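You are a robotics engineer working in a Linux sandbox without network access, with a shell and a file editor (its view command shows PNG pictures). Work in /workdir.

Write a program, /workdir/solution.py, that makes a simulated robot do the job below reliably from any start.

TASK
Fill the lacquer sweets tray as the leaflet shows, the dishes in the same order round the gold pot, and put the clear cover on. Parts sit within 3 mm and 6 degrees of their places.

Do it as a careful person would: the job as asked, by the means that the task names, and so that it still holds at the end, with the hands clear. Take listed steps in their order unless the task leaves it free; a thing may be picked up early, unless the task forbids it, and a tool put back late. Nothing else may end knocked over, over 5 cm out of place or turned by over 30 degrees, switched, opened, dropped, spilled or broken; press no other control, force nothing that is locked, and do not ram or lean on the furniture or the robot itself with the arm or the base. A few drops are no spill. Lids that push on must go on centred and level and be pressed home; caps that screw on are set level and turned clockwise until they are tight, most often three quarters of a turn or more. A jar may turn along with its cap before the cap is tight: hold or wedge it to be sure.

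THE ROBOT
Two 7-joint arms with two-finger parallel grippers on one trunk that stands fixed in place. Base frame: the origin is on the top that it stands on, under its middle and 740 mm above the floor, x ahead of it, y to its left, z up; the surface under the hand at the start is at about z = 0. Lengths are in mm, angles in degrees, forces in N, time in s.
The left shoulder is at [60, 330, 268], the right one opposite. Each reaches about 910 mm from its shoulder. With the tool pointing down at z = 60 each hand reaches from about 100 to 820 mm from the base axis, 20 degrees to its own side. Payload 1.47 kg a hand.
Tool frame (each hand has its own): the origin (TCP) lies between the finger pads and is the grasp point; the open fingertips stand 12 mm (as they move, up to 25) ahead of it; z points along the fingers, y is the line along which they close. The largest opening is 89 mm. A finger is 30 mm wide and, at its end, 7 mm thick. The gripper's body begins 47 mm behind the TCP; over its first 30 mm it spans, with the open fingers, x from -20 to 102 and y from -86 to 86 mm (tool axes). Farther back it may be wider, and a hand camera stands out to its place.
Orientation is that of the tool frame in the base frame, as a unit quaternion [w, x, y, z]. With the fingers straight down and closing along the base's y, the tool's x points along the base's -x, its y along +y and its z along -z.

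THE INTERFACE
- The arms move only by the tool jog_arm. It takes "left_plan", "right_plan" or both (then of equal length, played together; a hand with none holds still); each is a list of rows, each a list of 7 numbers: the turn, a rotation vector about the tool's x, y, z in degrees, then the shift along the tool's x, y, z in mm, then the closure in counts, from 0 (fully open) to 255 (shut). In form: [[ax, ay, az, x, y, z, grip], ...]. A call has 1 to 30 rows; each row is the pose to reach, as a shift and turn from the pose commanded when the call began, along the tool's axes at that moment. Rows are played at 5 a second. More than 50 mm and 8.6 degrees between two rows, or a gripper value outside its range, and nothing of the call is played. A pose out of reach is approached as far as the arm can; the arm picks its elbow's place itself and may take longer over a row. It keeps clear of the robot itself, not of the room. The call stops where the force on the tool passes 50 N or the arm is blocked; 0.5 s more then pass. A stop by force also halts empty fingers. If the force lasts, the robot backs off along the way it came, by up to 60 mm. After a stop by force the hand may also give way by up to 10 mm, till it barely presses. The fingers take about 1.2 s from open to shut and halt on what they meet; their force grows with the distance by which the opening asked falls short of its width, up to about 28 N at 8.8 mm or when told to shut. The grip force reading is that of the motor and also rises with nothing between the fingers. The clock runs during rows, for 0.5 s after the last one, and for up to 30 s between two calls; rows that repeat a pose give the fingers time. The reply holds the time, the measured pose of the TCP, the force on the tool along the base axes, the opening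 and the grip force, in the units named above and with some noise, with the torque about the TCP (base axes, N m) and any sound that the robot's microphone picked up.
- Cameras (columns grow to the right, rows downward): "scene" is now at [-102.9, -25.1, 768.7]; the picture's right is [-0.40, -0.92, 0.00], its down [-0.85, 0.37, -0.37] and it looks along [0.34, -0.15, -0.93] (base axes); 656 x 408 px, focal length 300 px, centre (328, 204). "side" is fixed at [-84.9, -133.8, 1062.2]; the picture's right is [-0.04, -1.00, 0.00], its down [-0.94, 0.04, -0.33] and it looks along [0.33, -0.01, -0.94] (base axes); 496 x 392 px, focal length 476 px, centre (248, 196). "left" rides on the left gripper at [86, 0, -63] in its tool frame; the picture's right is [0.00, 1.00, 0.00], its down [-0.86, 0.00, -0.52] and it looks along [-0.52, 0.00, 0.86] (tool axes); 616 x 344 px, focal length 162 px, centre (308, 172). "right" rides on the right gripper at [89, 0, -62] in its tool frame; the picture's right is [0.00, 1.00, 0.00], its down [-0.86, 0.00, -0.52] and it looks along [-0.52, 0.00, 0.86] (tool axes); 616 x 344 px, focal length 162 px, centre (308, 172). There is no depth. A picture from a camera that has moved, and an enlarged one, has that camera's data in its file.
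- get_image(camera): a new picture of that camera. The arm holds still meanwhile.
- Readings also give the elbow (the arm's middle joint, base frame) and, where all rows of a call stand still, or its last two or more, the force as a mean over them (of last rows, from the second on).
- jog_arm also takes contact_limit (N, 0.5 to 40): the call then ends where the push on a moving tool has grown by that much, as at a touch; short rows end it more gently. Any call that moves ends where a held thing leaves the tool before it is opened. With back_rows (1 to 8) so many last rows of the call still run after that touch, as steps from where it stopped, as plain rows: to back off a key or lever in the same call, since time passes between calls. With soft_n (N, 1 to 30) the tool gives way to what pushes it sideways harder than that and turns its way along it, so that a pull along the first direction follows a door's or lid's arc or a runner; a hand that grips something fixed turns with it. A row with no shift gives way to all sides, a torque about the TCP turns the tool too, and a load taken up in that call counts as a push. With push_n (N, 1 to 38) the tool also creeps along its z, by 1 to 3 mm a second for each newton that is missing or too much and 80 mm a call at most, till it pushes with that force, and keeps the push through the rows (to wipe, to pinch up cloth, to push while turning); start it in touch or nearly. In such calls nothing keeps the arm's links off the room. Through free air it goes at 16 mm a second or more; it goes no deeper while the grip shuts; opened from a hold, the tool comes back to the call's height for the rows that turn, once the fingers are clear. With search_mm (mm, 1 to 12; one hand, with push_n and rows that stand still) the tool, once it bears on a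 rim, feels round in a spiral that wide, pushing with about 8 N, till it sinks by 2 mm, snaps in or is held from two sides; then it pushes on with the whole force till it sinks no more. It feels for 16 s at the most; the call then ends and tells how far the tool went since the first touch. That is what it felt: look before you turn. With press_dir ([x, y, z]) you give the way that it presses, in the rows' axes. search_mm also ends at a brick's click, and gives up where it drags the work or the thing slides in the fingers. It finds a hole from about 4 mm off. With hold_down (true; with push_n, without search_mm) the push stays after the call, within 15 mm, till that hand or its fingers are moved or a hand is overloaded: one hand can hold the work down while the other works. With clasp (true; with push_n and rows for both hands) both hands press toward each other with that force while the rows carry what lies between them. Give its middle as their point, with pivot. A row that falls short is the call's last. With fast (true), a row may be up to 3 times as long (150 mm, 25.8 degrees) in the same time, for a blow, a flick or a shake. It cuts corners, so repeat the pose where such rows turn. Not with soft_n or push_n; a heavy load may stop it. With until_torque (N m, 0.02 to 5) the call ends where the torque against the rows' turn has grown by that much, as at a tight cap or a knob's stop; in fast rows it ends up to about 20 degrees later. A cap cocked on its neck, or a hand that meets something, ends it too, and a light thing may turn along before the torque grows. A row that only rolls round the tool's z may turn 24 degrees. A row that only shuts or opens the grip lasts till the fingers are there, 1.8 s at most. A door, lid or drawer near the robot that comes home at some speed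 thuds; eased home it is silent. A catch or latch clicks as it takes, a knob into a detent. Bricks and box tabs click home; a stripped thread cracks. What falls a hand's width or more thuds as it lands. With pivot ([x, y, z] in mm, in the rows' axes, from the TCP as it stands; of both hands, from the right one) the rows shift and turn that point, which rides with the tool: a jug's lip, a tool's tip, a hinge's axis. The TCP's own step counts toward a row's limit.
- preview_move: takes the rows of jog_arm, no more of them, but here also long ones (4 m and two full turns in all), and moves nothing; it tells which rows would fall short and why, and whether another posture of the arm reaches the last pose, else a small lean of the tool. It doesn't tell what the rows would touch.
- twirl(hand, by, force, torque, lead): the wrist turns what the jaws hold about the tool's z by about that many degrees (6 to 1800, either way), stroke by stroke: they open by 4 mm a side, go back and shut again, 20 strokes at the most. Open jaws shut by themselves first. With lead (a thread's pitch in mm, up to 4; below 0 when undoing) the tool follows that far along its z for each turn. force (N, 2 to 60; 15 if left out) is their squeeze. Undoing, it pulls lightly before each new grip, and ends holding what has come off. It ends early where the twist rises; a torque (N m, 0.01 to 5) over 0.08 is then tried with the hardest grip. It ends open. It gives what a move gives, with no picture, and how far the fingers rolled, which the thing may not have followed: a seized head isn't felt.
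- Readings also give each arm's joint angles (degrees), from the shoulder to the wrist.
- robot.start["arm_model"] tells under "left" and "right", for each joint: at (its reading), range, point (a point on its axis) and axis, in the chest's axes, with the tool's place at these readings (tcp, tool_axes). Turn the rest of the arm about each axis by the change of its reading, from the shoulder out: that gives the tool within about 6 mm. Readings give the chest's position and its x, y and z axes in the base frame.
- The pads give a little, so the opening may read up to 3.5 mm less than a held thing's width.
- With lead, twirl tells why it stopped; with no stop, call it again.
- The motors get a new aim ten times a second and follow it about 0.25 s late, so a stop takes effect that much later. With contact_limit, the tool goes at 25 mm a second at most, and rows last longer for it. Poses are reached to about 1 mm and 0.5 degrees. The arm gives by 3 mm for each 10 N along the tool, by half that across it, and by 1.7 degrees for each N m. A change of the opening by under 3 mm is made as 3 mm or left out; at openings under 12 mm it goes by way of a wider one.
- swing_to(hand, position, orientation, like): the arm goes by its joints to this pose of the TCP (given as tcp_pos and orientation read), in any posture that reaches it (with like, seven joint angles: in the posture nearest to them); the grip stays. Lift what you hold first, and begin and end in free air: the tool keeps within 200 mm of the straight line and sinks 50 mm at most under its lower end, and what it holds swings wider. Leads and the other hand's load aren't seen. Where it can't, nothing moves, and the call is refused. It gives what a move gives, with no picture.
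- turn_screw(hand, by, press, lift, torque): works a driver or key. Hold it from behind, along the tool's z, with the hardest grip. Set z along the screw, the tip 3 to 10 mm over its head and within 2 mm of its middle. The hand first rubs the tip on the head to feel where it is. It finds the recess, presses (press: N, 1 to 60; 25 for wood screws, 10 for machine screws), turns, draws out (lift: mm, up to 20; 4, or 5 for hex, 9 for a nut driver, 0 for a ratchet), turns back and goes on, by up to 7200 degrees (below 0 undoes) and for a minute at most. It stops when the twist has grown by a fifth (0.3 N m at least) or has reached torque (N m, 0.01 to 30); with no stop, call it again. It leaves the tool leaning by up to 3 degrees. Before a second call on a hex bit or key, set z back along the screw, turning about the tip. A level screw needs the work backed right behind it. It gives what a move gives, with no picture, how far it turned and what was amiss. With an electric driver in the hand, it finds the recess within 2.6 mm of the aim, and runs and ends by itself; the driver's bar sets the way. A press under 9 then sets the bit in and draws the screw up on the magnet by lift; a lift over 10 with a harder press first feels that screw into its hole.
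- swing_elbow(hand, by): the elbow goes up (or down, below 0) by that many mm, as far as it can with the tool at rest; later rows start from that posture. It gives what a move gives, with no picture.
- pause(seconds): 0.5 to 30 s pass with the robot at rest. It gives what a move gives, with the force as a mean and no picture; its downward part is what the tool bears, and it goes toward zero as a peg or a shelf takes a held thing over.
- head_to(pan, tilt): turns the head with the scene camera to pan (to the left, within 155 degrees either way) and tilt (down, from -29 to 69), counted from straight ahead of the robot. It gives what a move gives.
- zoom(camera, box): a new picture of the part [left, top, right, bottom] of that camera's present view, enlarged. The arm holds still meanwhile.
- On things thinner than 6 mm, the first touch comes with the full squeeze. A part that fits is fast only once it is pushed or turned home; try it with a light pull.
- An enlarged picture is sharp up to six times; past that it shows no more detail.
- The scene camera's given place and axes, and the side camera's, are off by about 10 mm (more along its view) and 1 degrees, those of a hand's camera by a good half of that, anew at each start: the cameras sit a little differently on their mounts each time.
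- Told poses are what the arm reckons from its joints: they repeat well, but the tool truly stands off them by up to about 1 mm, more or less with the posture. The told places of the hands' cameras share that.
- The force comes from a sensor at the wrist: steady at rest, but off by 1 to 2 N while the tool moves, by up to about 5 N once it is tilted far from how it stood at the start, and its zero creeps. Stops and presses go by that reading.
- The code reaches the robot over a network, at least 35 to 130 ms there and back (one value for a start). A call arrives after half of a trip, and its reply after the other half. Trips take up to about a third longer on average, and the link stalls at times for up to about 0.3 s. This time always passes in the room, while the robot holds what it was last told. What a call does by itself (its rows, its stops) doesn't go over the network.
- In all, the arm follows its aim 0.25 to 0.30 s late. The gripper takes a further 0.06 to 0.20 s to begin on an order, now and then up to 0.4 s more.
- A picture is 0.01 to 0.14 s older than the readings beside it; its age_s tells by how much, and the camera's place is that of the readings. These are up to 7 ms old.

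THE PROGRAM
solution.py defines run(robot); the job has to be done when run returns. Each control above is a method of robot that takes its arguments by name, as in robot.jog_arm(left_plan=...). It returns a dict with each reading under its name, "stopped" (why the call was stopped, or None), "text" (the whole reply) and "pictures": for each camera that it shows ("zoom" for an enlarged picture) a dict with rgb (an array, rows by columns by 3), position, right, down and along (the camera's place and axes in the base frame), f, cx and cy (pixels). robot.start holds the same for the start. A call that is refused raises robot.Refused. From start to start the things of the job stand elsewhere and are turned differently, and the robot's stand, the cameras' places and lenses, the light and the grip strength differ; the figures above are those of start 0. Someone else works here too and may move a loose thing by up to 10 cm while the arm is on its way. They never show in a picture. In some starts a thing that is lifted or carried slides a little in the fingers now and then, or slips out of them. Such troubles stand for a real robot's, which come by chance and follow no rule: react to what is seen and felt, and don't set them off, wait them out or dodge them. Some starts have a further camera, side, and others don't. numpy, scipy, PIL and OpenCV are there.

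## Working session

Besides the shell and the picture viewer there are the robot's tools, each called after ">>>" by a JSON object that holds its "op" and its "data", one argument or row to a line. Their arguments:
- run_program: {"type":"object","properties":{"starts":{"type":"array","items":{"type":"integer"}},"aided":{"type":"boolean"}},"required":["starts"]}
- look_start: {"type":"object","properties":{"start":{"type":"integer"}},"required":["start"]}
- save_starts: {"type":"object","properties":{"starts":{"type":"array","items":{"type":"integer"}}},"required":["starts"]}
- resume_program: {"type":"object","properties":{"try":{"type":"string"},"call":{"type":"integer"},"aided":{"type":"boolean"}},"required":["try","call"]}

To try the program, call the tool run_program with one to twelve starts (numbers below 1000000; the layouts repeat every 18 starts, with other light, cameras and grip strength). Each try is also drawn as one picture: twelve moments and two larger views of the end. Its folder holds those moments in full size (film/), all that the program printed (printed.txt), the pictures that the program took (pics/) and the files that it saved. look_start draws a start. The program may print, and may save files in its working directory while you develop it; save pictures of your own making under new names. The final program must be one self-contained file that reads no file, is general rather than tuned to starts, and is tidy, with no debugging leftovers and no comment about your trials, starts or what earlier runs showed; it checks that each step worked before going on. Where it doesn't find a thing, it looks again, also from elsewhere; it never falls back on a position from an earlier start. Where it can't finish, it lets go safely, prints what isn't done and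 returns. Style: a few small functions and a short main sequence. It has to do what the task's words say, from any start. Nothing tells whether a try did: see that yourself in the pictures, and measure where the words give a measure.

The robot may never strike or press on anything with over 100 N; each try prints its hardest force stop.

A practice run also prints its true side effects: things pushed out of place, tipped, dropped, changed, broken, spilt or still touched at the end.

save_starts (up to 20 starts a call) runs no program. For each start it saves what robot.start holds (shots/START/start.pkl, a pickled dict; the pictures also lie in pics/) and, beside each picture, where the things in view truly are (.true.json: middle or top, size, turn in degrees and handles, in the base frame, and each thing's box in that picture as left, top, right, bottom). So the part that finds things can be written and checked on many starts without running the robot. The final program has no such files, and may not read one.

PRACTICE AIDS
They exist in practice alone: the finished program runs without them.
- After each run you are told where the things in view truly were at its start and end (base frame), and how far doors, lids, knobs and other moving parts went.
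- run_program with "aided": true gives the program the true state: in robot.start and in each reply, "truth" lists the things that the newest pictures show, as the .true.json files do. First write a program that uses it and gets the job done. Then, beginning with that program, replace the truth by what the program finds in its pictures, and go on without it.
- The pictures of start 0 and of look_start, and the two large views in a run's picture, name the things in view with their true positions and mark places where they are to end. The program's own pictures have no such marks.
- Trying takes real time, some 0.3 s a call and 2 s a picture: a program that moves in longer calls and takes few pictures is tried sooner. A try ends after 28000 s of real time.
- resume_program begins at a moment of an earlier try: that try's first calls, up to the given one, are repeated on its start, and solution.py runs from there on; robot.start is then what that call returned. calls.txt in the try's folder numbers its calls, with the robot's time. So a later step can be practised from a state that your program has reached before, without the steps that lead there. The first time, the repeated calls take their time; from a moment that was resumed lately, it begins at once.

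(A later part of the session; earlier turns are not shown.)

```bash
cd /workdir; mkdir -p tmp; cat > tmp/summ.py <<'E'
import json,glob,pickle
for s in range(18):
    T={}
    for f in glob.glob(f'shots/{s}/pics/*.true.json'):
        for t in json.load(open(f))['things']: T[t['name']]=t
    d=pickle.load(open(f'shots/{s}/start.pkl','rb'))
    print('---',s,list(d['pictures']),{c:(p['rgb'].shape[:2],p['f']) for c,p in d['pictures'].items()}, d['left_tcp_pos'],d['right_tcp_pos'],d['head pan, tilt'],d['chest position'])
    for n,t in sorted(T.items()): print('   ',n,t['centre'],t['size'],t['yaw'],t['tilt'],t['foot_top_z'], {k:v for k,v in t.items() if k not in('name','centre','size','yaw','tilt','foot_top_z','box')} or '')
E
python3 tmp/summ.py
```

```text
--- 0 ['scene', 'right', 'left', 'side'] {'scene': ((408, 656), 299.7), 'right': ((344, 616), 162.2), 'left': ((344, 616), 162.2), 'side': ((392, 496), 475.5)} [376.4, 108.2, 325.4] [430.7, -244.3, 337.6] [-23.6, 68.2] [-0.0, 0.0, 268.1]
    battery candle [380.0, 335.0, 37.0] [38.0, 38.0, 73.0] 90.0 0 [0.0, 73.0] 
    blue lotus seed dish [452.0, 9.0, 18.0] [54.0, 76.0, 36.0] 11.0 0 [0.0, 36.0] 
    brass thumb nut [260.0, 355.0, 9.0] [25.0, 25.0, 18.0] 90.0 0 [0.0, 19.0] 
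    clear cover [253.0, -481.0, 37.0] [216.0, 216.0, 74.0] 17.0 0 [0.0, 74.0] 
    gold candy pot [473.0, 232.0, 28.0] [80.0, 80.0, 55.0] -4.0 0 [0.0, 55.0] 
    green pumpkin seed dish [485.0, 116.0, 18.0] [54.0, 76.0, 36.0] -169.0 0 [0.0, 36.0] 
    lacquer sweets tray [324.0, -183.0, 13.0] [218.0, 218.0, 26.0] -81.0 0 [0.0, 26.0] 
    leaflet [608.0, -153.0, 133.0] [420.0, 193.0, 265.0] -90.0 0 [0.0, 265.0] 
    orange kumquat dish [31.0, 200.0, 18.0] [54.0, 76.0, 36.0] -103.0 0 [0.0, 36.0] 
    pink peanut dish [305.0, -4.0, 18.0] [54.0, 76.0, 36.0] 179.0 0 [0.0, 36.0] 
    purple raisin dish [272.0, 92.0, 18.0] [54.0, 76.0, 36.0] -72.0 0 [0.0, 36.0] 
    red date dish [366.0, 199.0, 18.0] [54.0, 76.0, 36.0] -172.0 0 [0.0, 36.0] 
    white melon seed dish [279.0, 201.0, 18.0] [54.0, 76.0, 36.0] 4.0 0 [0.0, 36.0] 
    yellow walnut dish [147.0, 19.0, 18.0] [54.0, 76.0, 36.0] 130.0 0 [0.0, 36.0] 
--- 1 ['scene', 'right', 'left', 'side'] {'scene': ((408, 656), 281.6), 'right': ((344, 616), 162.2), 'left': ((344, 616), 162.2), 'side': ((392, 496), 404.1)} [390.2, -29.1, 332.2] [446.9, -473.9, 310.0] [-18.5, 62.7] [0.1, -0.1, 268.1]
    battery candle [380.0, 235.0, 37.0] [38.0, 38.0, 73.0] 90.0 0 [0.0, 73.0] 
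    blue lotus seed dish [459.0, -80.0, 18.0] [54.0, 76.0, 36.0] -5.0 0 [0.0, 36.0] 
    clear cover [359.0, -559.0, 37.0] [216.0, 216.0, 74.0] 94.0 0 [0.0, 74.0] 
    gold candy pot [551.0, 50.0, 28.0] [80.0, 80.0, 55.0] -12.0 0 [0.0, 55.0] 
    green pumpkin seed dish [443.0, 22.0, 18.0] [54.0, 76.0, 36.0] 160.0 0 [0.0, 36.0] 
    lacquer sweets tray [294.0, -275.0, 13.0] [218.0, 218.0, 26.0] -84.0 0 [0.0, 26.0] 
    leaflet [607.0, -253.0, 133.0] [420.0, 193.0, 265.0] -88.0 0 [0.0, 265.0] 
    orange kumquat dish [145.0, 110.0, 18.0] [54.0, 76.0, 36.0] -128.0 0 [0.0, 36.0] 
    pink peanut dish [296.0, -93.0, 18.0] [54.0, 76.0, 36.0] 170.0 0 [0.0, 36.0] 
    purple raisin dish [337.0, 5.0, 18.0] [54.0, 76.0, 36.0] 2.0 0 [0.0, 36.0] 
    red date dish [333.0, 132.0, 18.0] [54.0, 76.0, 36.0] 178.0 0 [0.0, 36.0] 
    white melon seed dish [166.0, 212.0, 18.0] [54.0, 76.0, 36.0] -97.0 0 [0.0, 36.0] 
    yellow walnut dish [243.0, 95.0, 18.0] [54.0, 76.0, 36.0] 12.0 0 [0.0, 36.0] 
--- 2 ['scene', 'right', 'left', 'side'] {'scene': ((408, 656), 328.7), 'right': ((344, 616), 162.2), 'left': ((344, 616), 162.2), 'side': ((392, 496), 538.5)} [462.3, -17.6, 257.3] [393.3, -475.7, 346.7] [-25.5, 62.2] [-0.1, -0.0, 268.0]
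    battery candle [380.0, 235.0, 37.0] [38.0, 38.0, 73.0] 90.0 0 [0.0, 73.0] 
    blue lotus seed dish [457.0, -65.0, 18.0] [54.0, 76.0, 36.0] -3.0 0 [0.0, 36.0] 
    brass thumb nut [260.0, 255.0, 9.0] [25.0, 25.0, 18.0] 90.0 0 [0.0, 19.0] 
    clear cover [312.0, -593.0, 37.0] [216.0, 216.0, 74.0] -76.0 0 [0.0, 74.0] 
    gold candy pot [535.0, 193.0, 28.0] [80.0, 80.0, 55.0] 114.0 0 [0.0, 55.0] 
    green pumpkin seed dish [493.0, 28.0, 18.0] [54.0, 76.0, 36.0] -179.0 0 [0.0, 36.0] 
    lacquer sweets tray [384.0, -268.0, 13.0] [218.0, 218.0, 26.0] -91.0 0 [0.0, 26.0] 
    leaflet [611.0, -261.0, 133.0] [420.0, 193.0, 265.0] -89.0 0 [0.0, 265.0] 
    orange kumquat dish [250.0, -30.0, 18.0] [54.0, 76.0, 36.0] 173.0 0 [0.0, 36.0] 
    pink peanut dish [90.0, -159.0, 18.0] [54.0, 76.0, 36.0] 20.0 0 [0.0, 36.0] 
    purple raisin dish [357.0, -52.0, 18.0] [54.0, 76.0, 36.0] -92.0 0 [0.0, 36.0] 
    red date dish [276.0, 98.0, 18.0] [54.0, 76.0, 36.0] 39.0 0 [0.0, 36.0] 
    white melon seed dish [399.0, 116.0, 18.0] [54.0, 76.0, 36.0] -66.0 0 [0.0, 36.0] 
    yellow walnut dish [140.0, -30.0, 18.0] [54.0, 76.0, 36.0] 82.0 0 [0.0, 36.0] 
--- 3 ['scene', 'right', 'left', 'side'] {'scene': ((408, 656), 264.6), 'right': ((344, 616), 162.2), 'left': ((344, 616), 162.2), 'side': ((392, 496), 535.6)} [538.0, 328.3, 244.4] [431.3, -168.1, 277.6] [-11.1, 64.3] [0.1, -0.0, 268.0]
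    battery candle [330.0, 385.0, 37.0] [38.0, 38.0, 73.0] 90.0 0 [0.0, 73.0] 
    blue lotus seed dish [265.0, 351.0, 18.0] [54.0, 76.0, 36.0] 177.0 0 [0.0, 36.0] 
    brass thumb nut [210.0, 470.0, 9.0] [25.0, 25.0, 18.0] 90.0 0 [0.0, 19.0] 
    clear cover [273.0, -440.0, 37.0] [216.0, 216.0, 74.0] -113.0 0 [0.0, 74.0] 
    gold candy pot [517.0, 212.0, 28.0] [80.0, 80.0, 55.0] -27.0 0 [0.0, 55.0] 
    green pumpkin seed dish [402.0, 205.0, 18.0] [54.0, 76.0, 36.0] -89.0 0 [0.0, 36.0] 
    lacquer sweets tray [253.0, -127.0, 13.0] [218.0, 218.0, 26.0] -79.0 0 [0.0, 26.0] 
    lantern roof [355.0, 530.0, 30.0] [156.0, 156.0, 60.0] -95.0 0 [0.0, 60.0] 
    leaflet [547.0, -125.0, 133.0] [420.0, 193.0, 265.0] -94.0 0 [0.0, 265.0] 
    orange kumquat dish [373.0, 99.0, 18.0] [54.0, 76.0, 36.0] 97.0 0 [0.0, 36.0] 
    pink peanut dish [263.0, 259.0, 18.0] [54.0, 76.0, 36.0] 99.0 0 [0.0, 36.0] 
    purple raisin dish [97.0, 111.0, 18.0] [54.0, 76.0, 36.0] -1.0 0 [0.0, 36.0] 
    red date dish [258.0, 165.0, 18.0] [54.0, 76.0, 36.0] -6.0 0 [0.0, 36.0] 
    white melon seed dish [441.0, 363.0, 18.0] [54.0, 76.0, 36.0] -130.0 0 [0.0, 36.0] 
    yellow walnut dish [72.0, 218.0, 18.0] [54.0, 76.0, 36.0] -145.0 0 [0.0, 36.0] 
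--- 4 ['scene', 'right', 'left', 'side'] {'scene': ((408, 656), 323.1), 'right': ((344, 616), 162.2), 'left': ((344, 616), 162.2), 'side': ((392, 496), 473.0)} [428.0, 176.3, 304.2] [362.8, -147.8, 318.6] [-7.2, 63.8] [-0.1, -0.1, 268.0]
    battery candle [380.0, 435.0, 37.0] [38.0, 38.0, 73.0] 90.0 0 [0.0, 73.0] 
    blue lotus seed dish [446.0, 129.0, 18.0] [54.0, 76.0, 36.0] -10.0 0 [0.0, 36.0] 
    brass thumb nut [260.0, 455.0, 9.0] [25.0, 25.0, 18.0] 90.0 0 [0.0, 19.0] 
    clear cover [437.0, -435.0, 37.0] [216.0, 216.0, 74.0] -61.0 0 [0.0, 74.0] 
    gold candy pot [611.0, 361.0, 28.0] [80.0, 80.0, 55.0] -162.0 0 [0.0, 55.0] 
    green pumpkin seed dish [468.0, 268.0, 18.0] [54.0, 76.0, 36.0] -169.0 0 [0.0, 36.0] 
    lacquer sweets tray [267.0, -108.0, 13.0] [218.0, 218.0, 26.0] -150.0 0 [0.0, 26.0] 
    leaflet [608.0, -20.0, 133.0] [420.0, 193.0, 265.0] -87.0 0 [0.0, 265.0] 
    orange kumquat dish [253.0, 104.0, 18.0] [54.0, 76.0, 36.0] 12.0 0 [0.0, 36.0] 
    pink peanut dish [341.0, 143.0, 18.0] [54.0, 76.0, 36.0] 178.0 0 [0.0, 36.0] 
    purple raisin dish [360.0, 274.0, 18.0] [54.0, 76.0, 36.0] -84.0 0 [0.0, 36.0] 
    red date dish [68.0, 118.0, 18.0] [54.0, 76.0, 36.0] 165.0 0 [0.0, 36.0] 
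    white melon seed dish [165.0, 280.0, 18.0] [54.0, 76.0, 36.0] -28.0 0 [0.0, 36.0] 
    yellow walnut dish [306.0, 365.0, 18.0] [54.0, 76.0, 36.0] -83.0 0 [0.0, 36.0] 
--- 5 ['scene', 'right', 'left', 'side'] {'scene': ((408, 656), 285.0), 'right': ((344, 616), 162.2), 'left': ((344, 616), 162.2), 'side': ((392, 496), 491.2)} [379.8, 94.6, 290.1] [356.4, -161.6, 343.1] [-11.6, 61.7] [0.0, 0.1, 267.9]
    battery candle [380.0, 435.0, 37.0] [38.0, 38.0, 73.0] 90.0 0 [0.0, 73.0] 
    blue lotus seed dish [461.0, 87.0, 18.0] [54.0, 76.0, 36.0] 1.0 0 [0.0, 36.0] 
    clear cover [332.0, -440.0, 37.0] [216.0, 216.0, 74.0] 38.0 0 [0.0, 74.0] 
    gold candy pot [509.0, 415.0, 28.0] [80.0, 80.0, 55.0] -122.0 0 [0.0, 55.0] 
    green pumpkin seed dish [443.0, 199.0, 18.0] [54.0, 76.0, 36.0] -180.0 0 [0.0, 36.0] 
    lacquer sweets tray [335.0, -108.0, 13.0] [218.0, 218.0, 26.0] -101.0 0 [0.0, 26.0] 
    leaflet [617.0, -79.0, 133.0] [420.0, 193.0, 265.0] -90.0 0 [0.0, 265.0] 
    orange kumquat dish [139.0, 2.0, 18.0] [54.0, 76.0, 36.0] -30.0 0 [0.0, 36.0] 
    pink peanut dish [338.0, 130.0, 18.0] [54.0, 76.0, 36.0] -157.0 0 [0.0, 36.0] 
    purple raisin dish [161.0, 110.0, 18.0] [54.0, 76.0, 36.0] -21.0 0 [0.0, 36.0] 
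    red date dish [375.0, 359.0, 18.0] [54.0, 76.0, 36.0] -89.0 0 [0.0, 36.0] 
    white melon seed dish [182.0, 313.0, 18.0] [54.0, 76.0, 36.0] 176.0 0 [0.0, 36.0] 
    yellow walnut dish [284.0, 236.0, 18.0] [54.0, 76.0, 36.0] -14.0 0 [0.0, 36.0] 
--- 6 ['scene', 'right', 'left', 'side'] {'scene': ((408, 656), 274.3), 'right': ((344, 616), 162.2), 'left': ((344, 616), 162.2), 'side': ((392, 496), 538.5)} [459.4, -53.8, 216.4] [334.6, -449.3, 245.2] [-26.3, 67.4] [-0.1, 0.0, 268.0]
    battery candle [330.0, 285.0, 37.0] [38.0, 38.0, 73.0] 90.0 0 [0.0, 73.0] 
    blue lotus seed dish [323.0, -57.0, 18.0] [54.0, 76.0, 36.0] 16.0 0 [0.0, 36.0] 
    clear cover [173.0, -557.0, 37.0] [216.0, 216.0, 74.0] 135.0 0 [0.0, 74.0] 
    gold candy pot [438.0, 176.0, 28.0] [80.0, 80.0, 55.0] -87.0 0 [0.0, 55.0] 
    green pumpkin seed dish [409.0, 60.0, 18.0] [54.0, 76.0, 36.0] 179.0 0 [0.0, 36.0] 
    lacquer sweets tray [260.0, -258.0, 13.0] [218.0, 218.0, 26.0] -95.0 0 [0.0, 26.0] 
    leaflet [555.0, -203.0, 133.0] [420.0, 193.0, 265.0] -92.0 0 [0.0, 265.0] 
    orange kumquat dish [228.0, -54.0, 18.0] [54.0, 76.0, 36.0] -2.0 0 [0.0, 36.0] 
    pink peanut dish [129.0, -63.0, 18.0] [54.0, 76.0, 36.0] -162.0 0 [0.0, 36.0] 
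    purple raisin dish [269.0, 50.0, 18.0] [54.0, 76.0, 36.0] 47.0 0 [0.0, 36.0] 
    red date dish [55.0, 191.0, 18.0] [54.0, 76.0, 36.0] 1.0 0 [0.0, 36.0] 
    white melon seed dish [334.0, 196.0, 18.0] [54.0, 76.0, 36.0] -158.0 0 [0.0, 36.0] 
    yellow walnut dish [107.0, 50.0, 18.0] [54.0, 76.0, 36.0] 173.0 0 [0.0, 36.0] 
--- 7 ['scene', 'right', 'left', 'side'] {'scene': ((408, 656), 324.3), 'right': ((344, 616), 162.2), 'left': ((344, 616), 162.2), 'side': ((392, 496), 428.4)} [500.7, -13.2, 253.2] [423.1, -406.0, 252.7] [-20.5, 64.7] [-0.1, -0.1, 267.8]
    battery candle [380.0, 335.0, 37.0] [38.0, 38.0, 73.0] 90.0 0 [0.0, 73.0] 
    blue lotus seed dish [447.0, 63.0, 18.0] [54.0, 76.0, 36.0] -11.0 0 [0.0, 36.0] 
    clear cover [285.0, -492.0, 37.0] [216.0, 216.0, 74.0] -112.0 0 [0.0, 74.0] 
    gold candy pot [464.0, 287.0, 28.0] [80.0, 80.0, 55.0] 179.0 0 [0.0, 55.0] 
    green pumpkin seed dish [523.0, 184.0, 18.0] [54.0, 76.0, 36.0] 24.0 0 [0.0, 36.0] 
    lacquer sweets tray [320.0, -174.0, 13.0] [218.0, 218.0, 26.0] -95.0 0 [0.0, 26.0] 
    leaflet [612.0, -153.0, 133.0] [420.0, 193.0, 265.0] -91.0 0 [0.0, 265.0] 
    orange kumquat dish [215.0, 3.0, 18.0] [54.0, 76.0, 36.0] -13.0 0 [0.0, 36.0] 
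    pink peanut dish [347.0, 8.0, 18.0] [54.0, 76.0, 36.0] 7.0 0 [0.0, 36.0] 
    purple raisin dish [102.0, 132.0, 18.0] [54.0, 76.0, 36.0] 167.0 0 [0.0, 36.0] 
    red date dish [348.0, 202.0, 18.0] [54.0, 76.0, 36.0] 117.0 0 [0.0, 36.0] 
    white melon seed dish [93.0, -96.0, 18.0] [54.0, 76.0, 36.0] -74.0 0 [0.0, 36.0] 
    yellow walnut dish [194.0, 108.0, 18.0] [54.0, 76.0, 36.0] -166.0 0 [0.0, 36.0] 
--- 8 ['scene', 'right', 'left', 'side'] {'scene': ((408, 656), 246.2), 'right': ((344, 616), 162.2), 'left': ((344, 616), 162.2), 'side': ((392, 496), 404.9)} [388.6, -49.2, 291.1] [389.4, -509.2, 293.9] [-25.2, 64.7] [0.1, 0.0, 267.8]
    battery candle [380.0, 235.0, 37.0] [38.0, 38.0, 73.0] 90.0 0 [0.0, 73.0] 
    blue lotus seed dish [449.0, -56.0, 18.0] [54.0, 76.0, 36.0] -2.0 0 [0.0, 36.0] 
    brass thumb nut [260.0, 255.0, 9.0] [25.0, 25.0, 18.0] 90.0 0 [0.0, 19.0] 
    clear cover [199.0, -541.0, 37.0] [216.0, 216.0, 74.0] -163.0 0 [0.0, 74.0] 
    gold candy pot [517.0, 146.0, 28.0] [80.0, 80.0, 55.0] 90.0 0 [0.0, 55.0] 
    green pumpkin seed dish [524.0, 41.0, 18.0] [54.0, 76.0, 36.0] -74.0 0 [0.0, 36.0] 
    lacquer sweets tray [322.0, -270.0, 13.0] [218.0, 218.0, 26.0] -84.0 0 [0.0, 26.0] 
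    leaflet [601.0, -263.0, 133.0] [420.0, 193.0, 265.0] -87.0 0 [0.0, 265.0] 
    orange kumquat dish [247.0, -100.0, 18.0] [54.0, 76.0, 36.0] 83.0 0 [0.0, 36.0] 
    pink peanut dish [359.0, -93.0, 18.0] [54.0, 76.0, 36.0] 177.0 0 [0.0, 36.0] 
    purple raisin dish [304.0, 34.0, 18.0] [54.0, 76.0, 36.0] -2.0 0 [0.0, 36.0] 
    red date dish [298.0, 186.0, 18.0] [54.0, 76.0, 36.0] 103.0 0 [0.0, 36.0] 
    white melon seed dish [168.0, 161.0, 18.0] [54.0, 76.0, 36.0] 90.0 0 [0.0, 36.0] 
    yellow walnut dish [196.0, 65.0, 18.0] [54.0, 76.0, 36.0] 113.0 0 [0.0, 36.0] 
--- 9 ['scene', 'right', 'left', 'side'] {'scene': ((408, 656), 296.4), 'right': ((344, 616), 162.2), 'left': ((344, 616), 162.2), 'side': ((392, 496), 421.3)} [503.3, 69.4, 267.3] [398.0, -394.5, 268.2] [-24.8, 65.0] [0.1, -0.0, 267.9]
    battery candle [380.0, 335.0, 37.0] [38.0, 38.0, 73.0] 90.0 0 [0.0, 73.0] 
    blue lotus seed dish [121.0, 32.0, 18.0] [54.0, 76.0, 36.0] -124.0 0 [0.0, 36.0] 
    clear cover [201.0, -528.0, 37.0] [216.0, 216.0, 74.0] -165.0 0 [0.0, 74.0] 
    gold candy pot [623.0, 248.0, 28.0] [80.0, 80.0, 55.0] 123.0 0 [0.0, 55.0] 
    green pumpkin seed dish [527.0, 75.0, 18.0] [54.0, 76.0, 36.0] -81.0 0 [0.0, 36.0] 
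    lacquer sweets tray [327.0, -225.0, 13.0] [218.0, 218.0, 26.0] 49.0 0 [0.0, 26.0] 
    leaflet [598.0, -217.0, 133.0] [420.0, 193.0, 265.0] -90.0 0 [0.0, 265.0] 
    orange kumquat dish [261.0, -13.0, 18.0] [54.0, 76.0, 36.0] -9.0 0 [0.0, 36.0] 
    pink peanut dish [355.0, 13.0, 18.0] [54.0, 76.0, 36.0] -173.0 0 [0.0, 36.0] 
    purple raisin dish [431.0, 117.0, 18.0] [54.0, 76.0, 36.0] -171.0 0 [0.0, 36.0] 
    red date dish [372.0, 224.0, 18.0] [54.0, 76.0, 36.0] -118.0 0 [0.0, 36.0] 
    white melon seed dish [147.0, 208.0, 18.0] [54.0, 76.0, 36.0] 97.0 0 [0.0, 36.0] 
    yellow walnut dish [253.0, 117.0, 18.0] [54.0, 76.0, 36.0] 169.0 0 [0.0, 36.0] 
--- 10 ['scene', 'right', 'left', 'side'] {'scene': ((408, 656), 335.0), 'right': ((344, 616), 162.2), 'left': ((344, 616), 162.2), 'side': ((392, 496), 410.2)} [501.0, -7.6, 323.8] [436.7, -468.6, 303.8] [-28.6, 62.6] [0.1, 0.0, 267.9]
    battery candle [380.0, 235.0, 37.0] [38.0, 38.0, 73.0] 90.0 0 [0.0, 73.0] 
    blue lotus seed dish [473.0, -86.0, 18.0] [54.0, 76.0, 36.0] -2.0 0 [0.0, 36.0] 
    clear cover [208.0, -567.0, 37.0] [216.0, 216.0, 74.0] -74.0 0 [0.0, 74.0] 
    gold candy pot [636.0, 54.0, 28.0] [80.0, 80.0, 55.0] 50.0 0 [0.0, 55.0] 
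    green pumpkin seed dish [495.0, 36.0, 18.0] [54.0, 76.0, 36.0] -166.0 0 [0.0, 36.0] 
    lacquer sweets tray [357.0, -264.0, 13.0] [218.0, 218.0, 26.0] -91.0 0 [0.0, 26.0] 
    leaflet [614.0, -265.0, 133.0] [420.0, 193.0, 265.0] -90.0 0 [0.0, 265.0] 
    orange kumquat dish [247.0, -8.0, 18.0] [54.0, 76.0, 36.0] 152.0 0 [0.0, 36.0] 
    pink peanut dish [385.0, -73.0, 18.0] [54.0, 76.0, 36.0] 179.0 0 [0.0, 36.0] 
    purple raisin dish [394.0, 31.0, 18.0] [54.0, 76.0, 36.0] 21.0 0 [0.0, 36.0] 
    red date dish [467.0, 172.0, 18.0] [54.0, 76.0, 36.0] -49.0 0 [0.0, 36.0] 
    white melon seed dish [117.0, -89.0, 18.0] [54.0, 76.0, 36.0] 51.0 0 [0.0, 36.0] 
    yellow walnut dish [242.0, 155.0, 18.0] [54.0, 76.0, 36.0] 97.0 0 [0.0, 36.0] 
--- 11 ['scene', 'right', 'left', 'side'] {'scene': ((408, 656), 265.2), 'right': ((344, 616), 162.2), 'left': ((344, 616), 162.2), 'side': ((392, 496), 326.6)} [389.3, -44.0, 331.5] [406.8, -479.7, 265.0] [-26.3, 65.5] [0.1, -0.2, 267.9]
    blue lotus seed dish [376.0, -46.0, 18.0] [54.0, 76.0, 36.0] -138.0 0 [0.0, 36.0] 
    clear cover [178.0, -581.0, 37.0] [216.0, 216.0, 74.0] 122.0 0 [0.0, 74.0] 
    gold candy pot [482.0, 150.0, 28.0] [80.0, 80.0, 55.0] -81.0 0 [0.0, 55.0] 
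    green pumpkin seed dish [559.0, 249.0, 18.0] [54.0, 76.0, 36.0] -94.0 0 [0.0, 36.0] 
    lacquer sweets tray [296.0, -255.0, 13.0] [218.0, 218.0, 26.0] -21.0 0 [0.0, 26.0] 
    leaflet [555.0, -234.0, 133.0] [420.0, 193.0, 265.0] -92.0 0 [0.0, 265.0] 
    orange kumquat dish [198.0, -49.0, 18.0] [54.0, 76.0, 36.0] 8.0 0 [0.0, 36.0] 
    pink peanut dish [493.0, 40.0, 18.0] [54.0, 76.0, 36.0] 104.0 0 [0.0, 36.0] 
    purple raisin dish [192.0, 53.0, 18.0] [54.0, 76.0, 36.0] 2.0 0 [0.0, 36.0] 
    red date dish [306.0, 156.0, 18.0] [54.0, 76.0, 36.0] 63.0 0 [0.0, 36.0] 
    white melon seed dish [114.0, 165.0, 18.0] [54.0, 76.0, 36.0] -98.0 0 [0.0, 36.0] 
    yellow walnut dish [101.0, -5.0, 18.0] [54.0, 76.0, 36.0] 170.0 0 [0.0, 36.0] 
--- 12 ['scene', 'right', 'left', 'side'] {'scene': ((408, 656), 311.8), 'right': ((344, 616), 162.2), 'left': ((344, 616), 162.2), 'side': ((392, 496), 448.9)} [462.1, 27.8, 282.3] [424.3, -324.4, 282.2] [-17.2, 64.4] [-0.0, -0.0, 268.0]
    battery candle [380.0, 335.0, 37.0] [38.0, 38.0, 73.0] 90.0 0 [0.0, 73.0] 
    blue lotus seed dish [434.0, 12.0, 18.0] [54.0, 76.0, 36.0] -14.0 0 [0.0, 36.0] 
    clear cover [333.0, -468.0, 37.0] [216.0, 216.0, 74.0] -88.0 0 [0.0, 74.0] 
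    gold candy pot [516.0, 198.0, 28.0] [80.0, 80.0, 55.0] -128.0 0 [0.0, 55.0] 
    green pumpkin seed dish [117.0, 169.0, 18.0] [54.0, 76.0, 36.0] -123.0 0 [0.0, 36.0] 
    lacquer sweets tray [356.0, -197.0, 13.0] [218.0, 218.0, 26.0] 166.0 0 [0.0, 26.0] 
    leaflet [603.0, -146.0, 133.0] [420.0, 193.0, 265.0] -89.0 0 [0.0, 265.0] 
    orange kumquat dish [181.0, 8.0, 18.0] [54.0, 76.0, 36.0] -67.0 0 [0.0, 36.0] 
    pink peanut dish [335.0, -1.0, 18.0] [54.0, 76.0, 36.0] -159.0 0 [0.0, 36.0] 
    purple raisin dish [365.0, 127.0, 18.0] [54.0, 76.0, 36.0] -4.0 0 [0.0, 36.0] 
    red date dish [401.0, 228.0, 18.0] [54.0, 76.0, 36.0] 166.0 0 [0.0, 36.0] 
    white melon seed dish [275.0, 193.0, 18.0] [54.0, 76.0, 36.0] -82.0 0 [0.0, 36.0] 
    yellow walnut dish [250.0, 106.0, 18.0] [54.0, 76.0, 36.0] -178.0 0 [0.0, 36.0] 
--- 13 ['scene', 'right', 'left', 'side'] {'scene': ((408, 656), 276.6), 'right': ((344, 616), 162.2), 'left': ((344, 616), 162.2), 'side': ((392, 496), 506.2)} [385.5, 71.0, 325.1] [394.6, -242.2, 338.1] [-21.5, 64.7] [-0.0, 0.1, 267.9]
    battery candle [380.0, 335.0, 37.0] [38.0, 38.0, 73.0] 90.0 0 [0.0, 73.0] 
    blue lotus seed dish [456.0, -15.0, 18.0] [54.0, 76.0, 36.0] 8.0 0 [0.0, 36.0] 
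    brass thumb nut [260.0, 355.0, 9.0] [25.0, 25.0, 18.0] 90.0 0 [0.0, 19.0] 
    clear cover [235.0, -514.0, 37.0] [216.0, 216.0, 74.0] 97.0 0 [0.0, 74.0] 
    gold candy pot [526.0, 268.0, 28.0] [80.0, 80.0, 55.0] -53.0 0 [0.0, 55.0] 
    green pumpkin seed dish [236.0, 48.0, 18.0] [54.0, 76.0, 36.0] 69.0 0 [0.0, 36.0] 
    lacquer sweets tray [259.0, -197.0, 13.0] [218.0, 218.0, 26.0] 165.0 0 [0.0, 26.0] 
    leaflet [604.0, -173.0, 133.0] [420.0, 193.0, 265.0] -91.0 0 [0.0, 265.0] 
    orange kumquat dish [357.0, 101.0, 18.0] [54.0, 76.0, 36.0] 0.0 0 [0.0, 36.0] 
    pink peanut dish [374.0, -8.0, 18.0] [54.0, 76.0, 36.0] -176.0 0 [0.0, 36.0] 
    purple raisin dish [390.0, 208.0, 18.0] [54.0, 76.0, 36.0] 80.0 0 [0.0, 36.0] 
    red date dish [500.0, 118.0, 18.0] [54.0, 76.0, 36.0] -125.0 0 [0.0, 36.0] 
    white melon seed dish [250.0, 191.0, 18.0] [54.0, 76.0, 36.0] 3.0 0 [0.0, 36.0] 
    yellow walnut dish [111.0, 150.0, 18.0] [54.0, 76.0, 36.0] 53.0 0 [0.0, 36.0] 
--- 14 ['scene', 'right', 'left', 'side'] {'scene': ((408, 656), 255.2), 'right': ((344, 616), 162.2), 'left': ((344, 616), 162.2), 'side': ((392, 496), 520.2)} [376.8, 106.2, 345.2] [396.7, -238.5, 291.2] [-15.9, 62.2] [0.0, -0.0, 268.1]
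    battery candle [380.0, 335.0, 37.0] [38.0, 38.0, 73.0] 90.0 0 [0.0, 73.0] 
    blue lotus seed dish [447.0, 51.0, 18.0] [54.0, 76.0, 36.0] 11.0 0 [0.0, 36.0] 
    brass thumb nut [260.0, 355.0, 9.0] [25.0, 25.0, 18.0] 90.0 0 [0.0, 19.0] 
    clear cover [378.0, -458.0, 37.0] [216.0, 216.0, 74.0] -91.0 0 [0.0, 74.0] 
    gold candy pot [538.0, 228.0, 28.0] [80.0, 80.0, 55.0] -2.0 0 [0.0, 55.0] 
    green pumpkin seed dish [576.0, 131.0, 18.0] [54.0, 76.0, 36.0] -112.0 0 [0.0, 36.0] 
    lacquer sweets tray [314.0, -198.0, 13.0] [218.0, 218.0, 26.0] -96.0 0 [0.0, 26.0] 
    leaflet [614.0, -165.0, 133.0] [420.0, 193.0, 265.0] -90.0 0 [0.0, 265.0] 
    orange kumquat dish [274.0, -15.0, 18.0] [54.0, 76.0, 36.0] 8.0 0 [0.0, 36.0] 
    pink peanut dish [360.0, 28.0, 18.0] [54.0, 76.0, 36.0] 173.0 0 [0.0, 36.0] 
    purple raisin dish [387.0, 145.0, 18.0] [54.0, 76.0, 36.0] -101.0 0 [0.0, 36.0] 
    red date dish [400.0, 248.0, 18.0] [54.0, 76.0, 36.0] -157.0 0 [0.0, 36.0] 
    white melon seed dish [145.0, 213.0, 18.0] [54.0, 76.0, 36.0] -132.0 0 [0.0, 36.0] 
    yellow walnut dish [163.0, 17.0, 18.0] [54.0, 76.0, 36.0] 66.0 0 [0.0, 36.0] 
--- 15 ['scene', 'right', 'left', 'side'] {'scene': ((408, 656), 264.3), 'right': ((344, 616), 162.2), 'left': ((344, 616), 162.2), 'side': ((392, 496), 444.0)} [373.4, 117.1, 327.6] [528.5, -374.1, 262.6] [-16.9, 62.6] [-0.1, 0.1, 267.8]
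    battery candle [380.0, 385.0, 37.0] [38.0, 38.0, 73.0] 90.0 0 [0.0, 73.0] 
    blue lotus seed dish [442.0, 77.0, 18.0] [54.0, 76.0, 36.0] 5.0 0 [0.0, 36.0] 
    brass thumb nut [260.0, 405.0, 9.0] [25.0, 25.0, 18.0] 90.0 0 [0.0, 19.0] 
    clear cover [347.0, -525.0, 37.0] [216.0, 216.0, 74.0] -161.0 0 [0.0, 74.0] 
    gold candy pot [584.0, 190.0, 28.0] [80.0, 80.0, 55.0] -37.0 0 [0.0, 55.0] 
    green pumpkin seed dish [267.0, 296.0, 18.0] [54.0, 76.0, 36.0] -90.0 0 [0.0, 36.0] 
    lacquer sweets tray [326.0, -176.0, 13.0] [218.0, 218.0, 26.0] 74.0 0 [0.0, 26.0] 
    leaflet [597.0, -145.0, 133.0] [420.0, 193.0, 265.0] -88.0 0 [0.0, 265.0] 
    orange kumquat dish [258.0, 26.0, 18.0] [54.0, 76.0, 36.0] 15.0 0 [0.0, 36.0] 
    pink peanut dish [361.0, 49.0, 18.0] [54.0, 76.0, 36.0] 169.0 0 [0.0, 36.0] 
    purple raisin dish [420.0, 237.0, 18.0] [54.0, 76.0, 36.0] 24.0 0 [0.0, 36.0] 
    red date dish [143.0, 44.0, 18.0] [54.0, 76.0, 36.0] 7.0 0 [0.0, 36.0] 
    white melon seed dish [167.0, 160.0, 18.0] [54.0, 76.0, 36.0] 96.0 0 [0.0, 36.0] 
    yellow walnut dish [302.0, 172.0, 18.0] [54.0, 76.0, 36.0] -104.0 0 [0.0, 36.0] 
--- 16 ['scene', 'right', 'left', 'side'] {'scene': ((408, 656), 264.6), 'right': ((344, 616), 162.2), 'left': ((344, 616), 162.2), 'side': ((392, 496), 538.5)} [463.2, -10.7, 307.6] [421.1, -482.7, 265.2] [-29.1, 56.3] [0.0, -0.2, 267.9]
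    battery candle [380.0, 235.0, 37.0] [38.0, 38.0, 73.0] 90.0 0 [0.0, 73.0] 
    blue lotus seed dish [354.0, -113.0, 18.0] [54.0, 76.0, 36.0] 70.0 0 [0.0, 36.0] 
    brass thumb nut [260.0, 255.0, 9.0] [25.0, 25.0, 18.0] 90.0 0 [0.0, 19.0] 
    clear cover [249.0, -595.0, 37.0] [216.0, 216.0, 74.0] -66.0 0 [0.0, 74.0] 
    gold candy pot [465.0, 131.0, 28.0] [80.0, 80.0, 55.0] -81.0 0 [0.0, 55.0] 
    green pumpkin seed dish [424.0, 9.0, 18.0] [54.0, 76.0, 36.0] 178.0 0 [0.0, 36.0] 
    lacquer sweets tray [346.0, -292.0, 13.0] [218.0, 218.0, 26.0] -85.0 0 [0.0, 26.0] 
    leaflet [604.0, -219.0, 133.0] [420.0, 193.0, 265.0] -87.0 0 [0.0, 265.0] 
    orange kumquat dish [230.0, -96.0, 18.0] [54.0, 76.0, 36.0] -4.0 0 [0.0, 36.0] 
    pink peanut dish [601.0, 146.0, 18.0] [54.0, 76.0, 36.0] -151.0 0 [0.0, 36.0] 
    purple raisin dish [337.0, -6.0, 18.0] [54.0, 76.0, 36.0] 22.0 0 [0.0, 36.0] 
    red date dish [328.0, 114.0, 18.0] [54.0, 76.0, 36.0] -151.0 0 [0.0, 36.0] 
    white melon seed dish [150.0, 51.0, 18.0] [54.0, 76.0, 36.0] -151.0 0 [0.0, 36.0] 
    yellow walnut dish [236.0, 47.0, 18.0] [54.0, 76.0, 36.0] 178.0 0 [0.0, 36.0] 
--- 17 ['scene', 'right', 'left', 'side'] {'scene': ((408, 656), 271.0), 'right': ((344, 616), 162.2), 'left': ((344, 616), 162.2), 'side': ((392, 496), 398.5)} [427.9, 476.5, 279.2] [383.9, 77.0, 331.0] [16.4, 63.7] [-0.1, 0.1, 268.1]
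    battery candle [330.0, 585.0, 37.0] [38.0, 38.0, 73.0] 90.0 0 [0.0, 73.0] 
    blue lotus seed dish [471.0, 381.0, 18.0] [54.0, 76.0, 36.0] 48.0 0 [0.0, 36.0] 
    brass thumb nut [210.0, 670.0, 9.0] [25.0, 25.0, 18.0] 90.0 0 [0.0, 19.0] 
    clear cover [240.0, -189.0, 37.0] [216.0, 216.0, 74.0] 178.0 0 [0.0, 74.0] 
    gold candy pot [473.0, 555.0, 28.0] [80.0, 80.0, 55.0] -9.0 0 [0.0, 55.0] 
    green pumpkin seed dish [374.0, 398.0, 18.0] [54.0, 76.0, 36.0] 179.0 0 [0.0, 36.0] 
    lacquer sweets tray [277.0, 70.0, 13.0] [218.0, 218.0, 26.0] -84.0 0 [0.0, 26.0] 
    lantern roof [355.0, 730.0, 30.0] [156.0, 156.0, 60.0] -95.0 0 [0.0, 60.0] 
    leaflet [526.0, 82.0, 133.0] [420.0, 193.0, 265.0] -94.0 0 [0.0, 265.0] 
    orange kumquat dish [204.0, 250.0, 18.0] [54.0, 76.0, 36.0] 11.0 0 [0.0, 36.0] 
    pink peanut dish [320.0, 251.0, 18.0] [54.0, 76.0, 36.0] -174.0 0 [0.0, 36.0] 
    purple raisin dish [-7.0, 192.0, 18.0] [54.0, 76.0, 36.0] 26.0 0 [0.0, 36.0] 
    red date dish [239.0, 493.0, 18.0] [54.0, 76.0, 36.0] -69.0 0 [0.0, 36.0] 
    white melon seed dish [278.0, 340.0, 18.0] [54.0, 76.0, 36.0] 87.0 0 [0.0, 36.0] 
    yellow walnut dish [90.0, 440.0, 18.0] [54.0, 76.0, 36.0] 151.0 0 [0.0, 36.0] 
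```

```bash
cd /workdir; python3 -c "
from PIL import Image
for k in range(3):
  W=Image.new('RGB',(700*2,440*3))
  for i in range(6):
    im=Image.open(f'shots/{k*6+i}/pics/000_scene.png'); W.paste(im,((i%2)*700,(i//2)*440))
  W.save(f'tmp/scenes{k}.png')
"
```

```text
(no output)
```

View /workdir/tmp/scenes0.png

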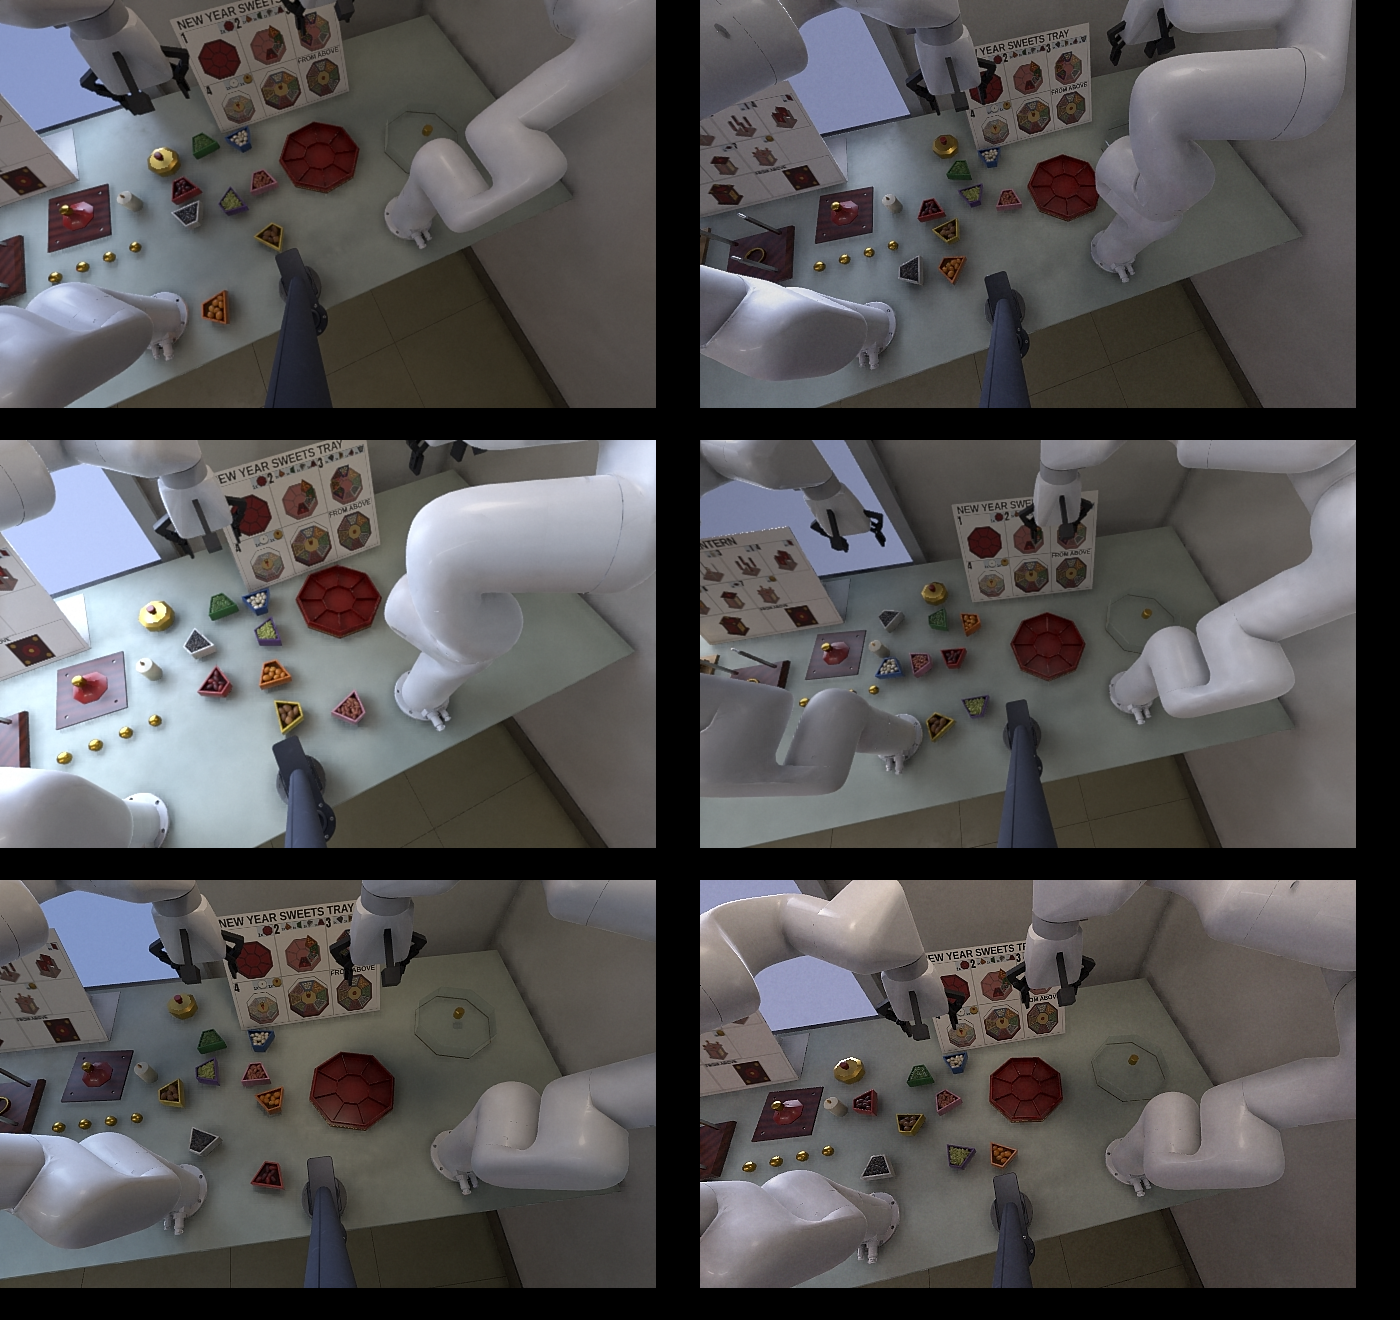

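>>> {"op": "look_start", "data": {
  "start": 3
}}

```text
time_s: 0.0
left_tcp_pos: [538.0, 328.3, 244.4]
left_orientation: [0.0, -0.001, 1.0, 0.0]
left_wrist_force: [0.0, 0.0, 0.0]
left_wrist_torque: [0.0, 0.0, 0.0]
left_grip_width: 88.7
left_grip_force: 0.0
left_joint angles: [102.3, -43.2, -81.3, 110.0, -43.2, 81.3, -147.7]
left_elbow: [152.1, 509.0, 487.0]
right_tcp_pos: [431.3, -168.1, 277.6]
right_orientation: [0.0, 0.0, 1.0, 0.0]
right_wrist_force: [0.0, 0.0, 0.0]
right_wrist_torque: [0.0, 0.0, 0.0]
right_grip_width: 88.7
right_grip_force: 0.1
right_joint angles: [82.6, -23.8, -50.6, 122.7, -19.0, 73.8, -140.1]
right_elbow: [88.9, -421.9, 549.9]
chest position: [0.1, -0.0, 268.0]
chest axes: [[1.0, 0.0004, 0.0], [-0.0004, 1.0, 0.0], [0.0, 0.0, 1.0]]
head pan, tilt: [-11.1, 64.3]
pictures: runs/002_start3/pics/000_scene.png, runs/002_start3/pics/000_right.png, runs/002_start3/pics/000_left.png, runs/002_start3/pics/000_side.png
```

```bash
cd /workdir; cat > solution.py <<'E'
import numpy as np
from PIL import Image
def run(robot):
    def z(cam, box, name):
        r = robot.zoom(camera=cam, box=box)
        p = r['pictures']['zoom']
        print(name, {k:(v.shape if k=='rgb' else v) for k,v in p.items()}, list(r['pictures']))
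    r = robot.swing_to(hand='left', position=[300,350,330], orientation=[0,0,1,0])
    print(r['text'])
    r = robot.swing_to(hand='right', position=[300,-500,400], orientation=[0,0,1,0])
    print(r['text'])
    r = robot.head_to(pan=-12, tilt=50)
    print(r['text'], list(r['pictures']))
    r = robot.get_image(camera='scene')
    z('scene',[220,80,440,260],'leaf')
    z('scene',[270,100,380,170],'leaf')
    z('side',[140,0,350,130],'leaf')
    z('side',[210,130,330,240],'tray')
    z('side',[60,100,220,240],'dishes')
    z('side',[330,140,470,270],'cover')
E
```

```text
(no output)
```

>>> {"op": "run_program", "data": {
  "starts": [0],
  "aided": true
}}

```text
start 0: the program ran to its end; ended at 5 s after 10 calls; force stops 0; side effects: none; picture: runs/003_start0/film.png
truly, at the start (base frame, mm): lacquer sweets tray middle [324.0, -183.0, 13.0], turned -81.0 degrees; red date dish middle [366.0, 199.0, 18.0], turned -172.0 degrees; white melon seed dish middle [279.0, 201.0, 18.0], turned 4.0 degrees; green pumpkin seed dish middle [485.0, 116.0, 18.0], turned -169.0 degrees; orange kumquat dish middle [31.0, 200.0, 18.0], turned -103.0 degrees; blue lotus seed dish middle [452.0, 9.0, 18.0], turned 11.0 degrees; pink peanut dish middle [305.0, -4.0, 18.0], turned 179.0 degrees; yellow walnut dish middle [147.0, 19.0, 18.0], turned 130.0 degrees; purple raisin dish middle [272.0, 92.0, 18.0], turned -72.0 degrees; gold candy pot middle [473.0, 232.0, 28.0], turned -4.0 degrees; clear cover middle [253.0, -481.0, 37.0], turned 17.0 degrees; leaflet middle [608.0, -153.0, 133.0], turned -90.0 degrees; battery candle middle [380.0, 335.0, 37.0], turned 90.0 degrees; brass thumb nut middle [260.0, 355.0, 9.0], turned 90.0 degrees
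truly, at the end (base frame, mm): lacquer sweets tray middle [324.0, -183.0, 13.0], turned -81.0 degrees; red date dish middle [366.0, 199.0, 18.0], turned -172.0 degrees; white melon seed dish middle [279.0, 201.0, 18.0], turned 4.0 degrees; green pumpkin seed dish middle [485.0, 116.0, 18.0], turned -169.0 degrees; orange kumquat dish middle [31.0, 200.0, 18.0], turned -103.0 degrees; blue lotus seed dish middle [452.0, 9.0, 18.0], turned 11.0 degrees; pink peanut dish middle [305.0, -4.0, 18.0], turned 179.0 degrees; yellow walnut dish middle [147.0, 19.0, 18.0], turned 130.0 degrees; purple raisin dish middle [272.0, 92.0, 18.0], turned -72.0 degrees; gold candy pot middle [473.0, 232.0, 28.0], turned -4.0 degrees; clear cover middle [253.0, -481.0, 37.0], turned 17.0 degrees; battery candle middle [380.0, 335.0, 37.0], turned 90.0 degrees; brass thumb nut middle [260.0, 355.0, 9.0], turned 90.0 degrees; brass thumb nut middle [260.0, 420.0, 9.0], turned 90.0 degrees; brass thumb nut middle [260.0, 485.0, 9.0], turned 90.0 degrees; lantern roof middle [405.0, 480.0, 30.0], turned -95.0 degrees
position: [-0.1, 0.0, 268.1]
chest axes: [[1.0, -0.0003, 0.0], [0.0003, 1.0, 0.0], [0.0, 0.0, 1.0]]
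head pan, tilt: [-23.6, 68.2]
time_s: 4.5
left_tcp_pos: [300.0, 350.0, 329.8]
left_orientation: [0.001, 0.0, 1.0, -0.001]
left_wrist_force: [0.2, 0.4, -0.3]
left_wrist_torque: [-0.05, 0.04, 0.0]
left_grip_width: 88.7
left_grip_force: 0.1
left_joint angles: [42.6, -56.3, -26.7, 136.9, -22.0, 95.8, -155.3]
left_elbow: [-84.0, 494.9, 469.0]
right_tcp_pos: [299.7, -500.0, 399.9]
right_orientation: [0.001, 0.0, 1.0, 0.001]
right_wrist_force: [-0.1, 0.0, -0.1]
right_wrist_torque: [0.0, 0.0, -0.01]
right_grip_width: 88.7
right_grip_force: 0.1
right_joint angles: [60.7, -67.4, -37.6, 113.5, -41.1, 121.1, -160.0]
right_elbow: [-36.9, -567.9, 418.8]
chest position: [-0.0, 0.0, 268.1]
chest axes: [[1.0, 0.0, 0.0], [0.0, 1.0, 0.0], [0.0, 0.0, 1.0]]
head pan, tilt: [-12.1, 49.9] []
leaf {'position': array([-75.1, -18.2, 792.6]), 'right': array([-0.2094, -0.9778,  0.    ]), 'down': array([-0.7483,  0.1602, -0.6437]), 'along': array([ 0.6295, -0.1348, -0.7652]), 'f': 679.3, 'cx': 323.5, 'cy': 281.1, 'age_s': 0.023, 'rgb': (408, 656, 3)} ['zoom']
leaf {'position': array([-75.1, -18.2, 792.6]), 'right': array([-0.2094, -0.9778,  0.    ]), 'down': array([-0.7483,  0.1602, -0.6437]), 'along': array([ 0.6295, -0.1348, -0.7652]), 'f': 1746.8, 'cx': 345.5, 'cy': 606.2, 'age_s': 0.04, 'rgb': (408, 656, 3)} ['zoom']
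leaf {'position': array([ -84.9, -133.8, 1062.2]), 'right': array([-0.0389, -0.9992,  0.    ]), 'down': array([-0.9434,  0.0367, -0.3297]), 'along': array([ 0.3295, -0.0128, -0.9441]), 'f': 1123.2, 'cx': 255.1, 'cy': 462.9, 'age_s': 0.12, 'rgb': (392, 496, 3)} ['zoom']
tray {'position': array([ -84.9, -133.8, 1062.2]), 'right': array([-0.0389, -0.9992,  0.    ]), 'down': array([-0.9434,  0.0367, -0.3297]), 'along': array([ 0.3295, -0.0128, -0.9441]), 'f': 1694.7, 'cx': 169.6, 'cy': 235.2, 'age_s': 0.117, 'rgb': (392, 496, 3)} ['zoom']
dishes {'position': array([ -84.9, -133.8, 1062.2]), 'right': array([-0.0389, -0.9992,  0.    ]), 'down': array([-0.9434,  0.0367, -0.3297]), 'along': array([ 0.3295, -0.0128, -0.9441]), 'f': 1331.5, 'cx': 550.4, 'cy': 268.8, 'age_s': 0.094, 'rgb': (392, 496, 3)} ['zoom']
cover {'position': array([ -84.9, -133.8, 1062.2]), 'right': array([-0.0389, -0.9992,  0.    ]), 'down': array([-0.9434,  0.0367, -0.3297]), 'along': array([ 0.3295, -0.0128, -0.9441]), 'f': 1434.0, 'cx': -210.3, 'cy': 168.9, 'age_s': 0.08, 'rgb': (392, 496, 3)} ['zoom']
```

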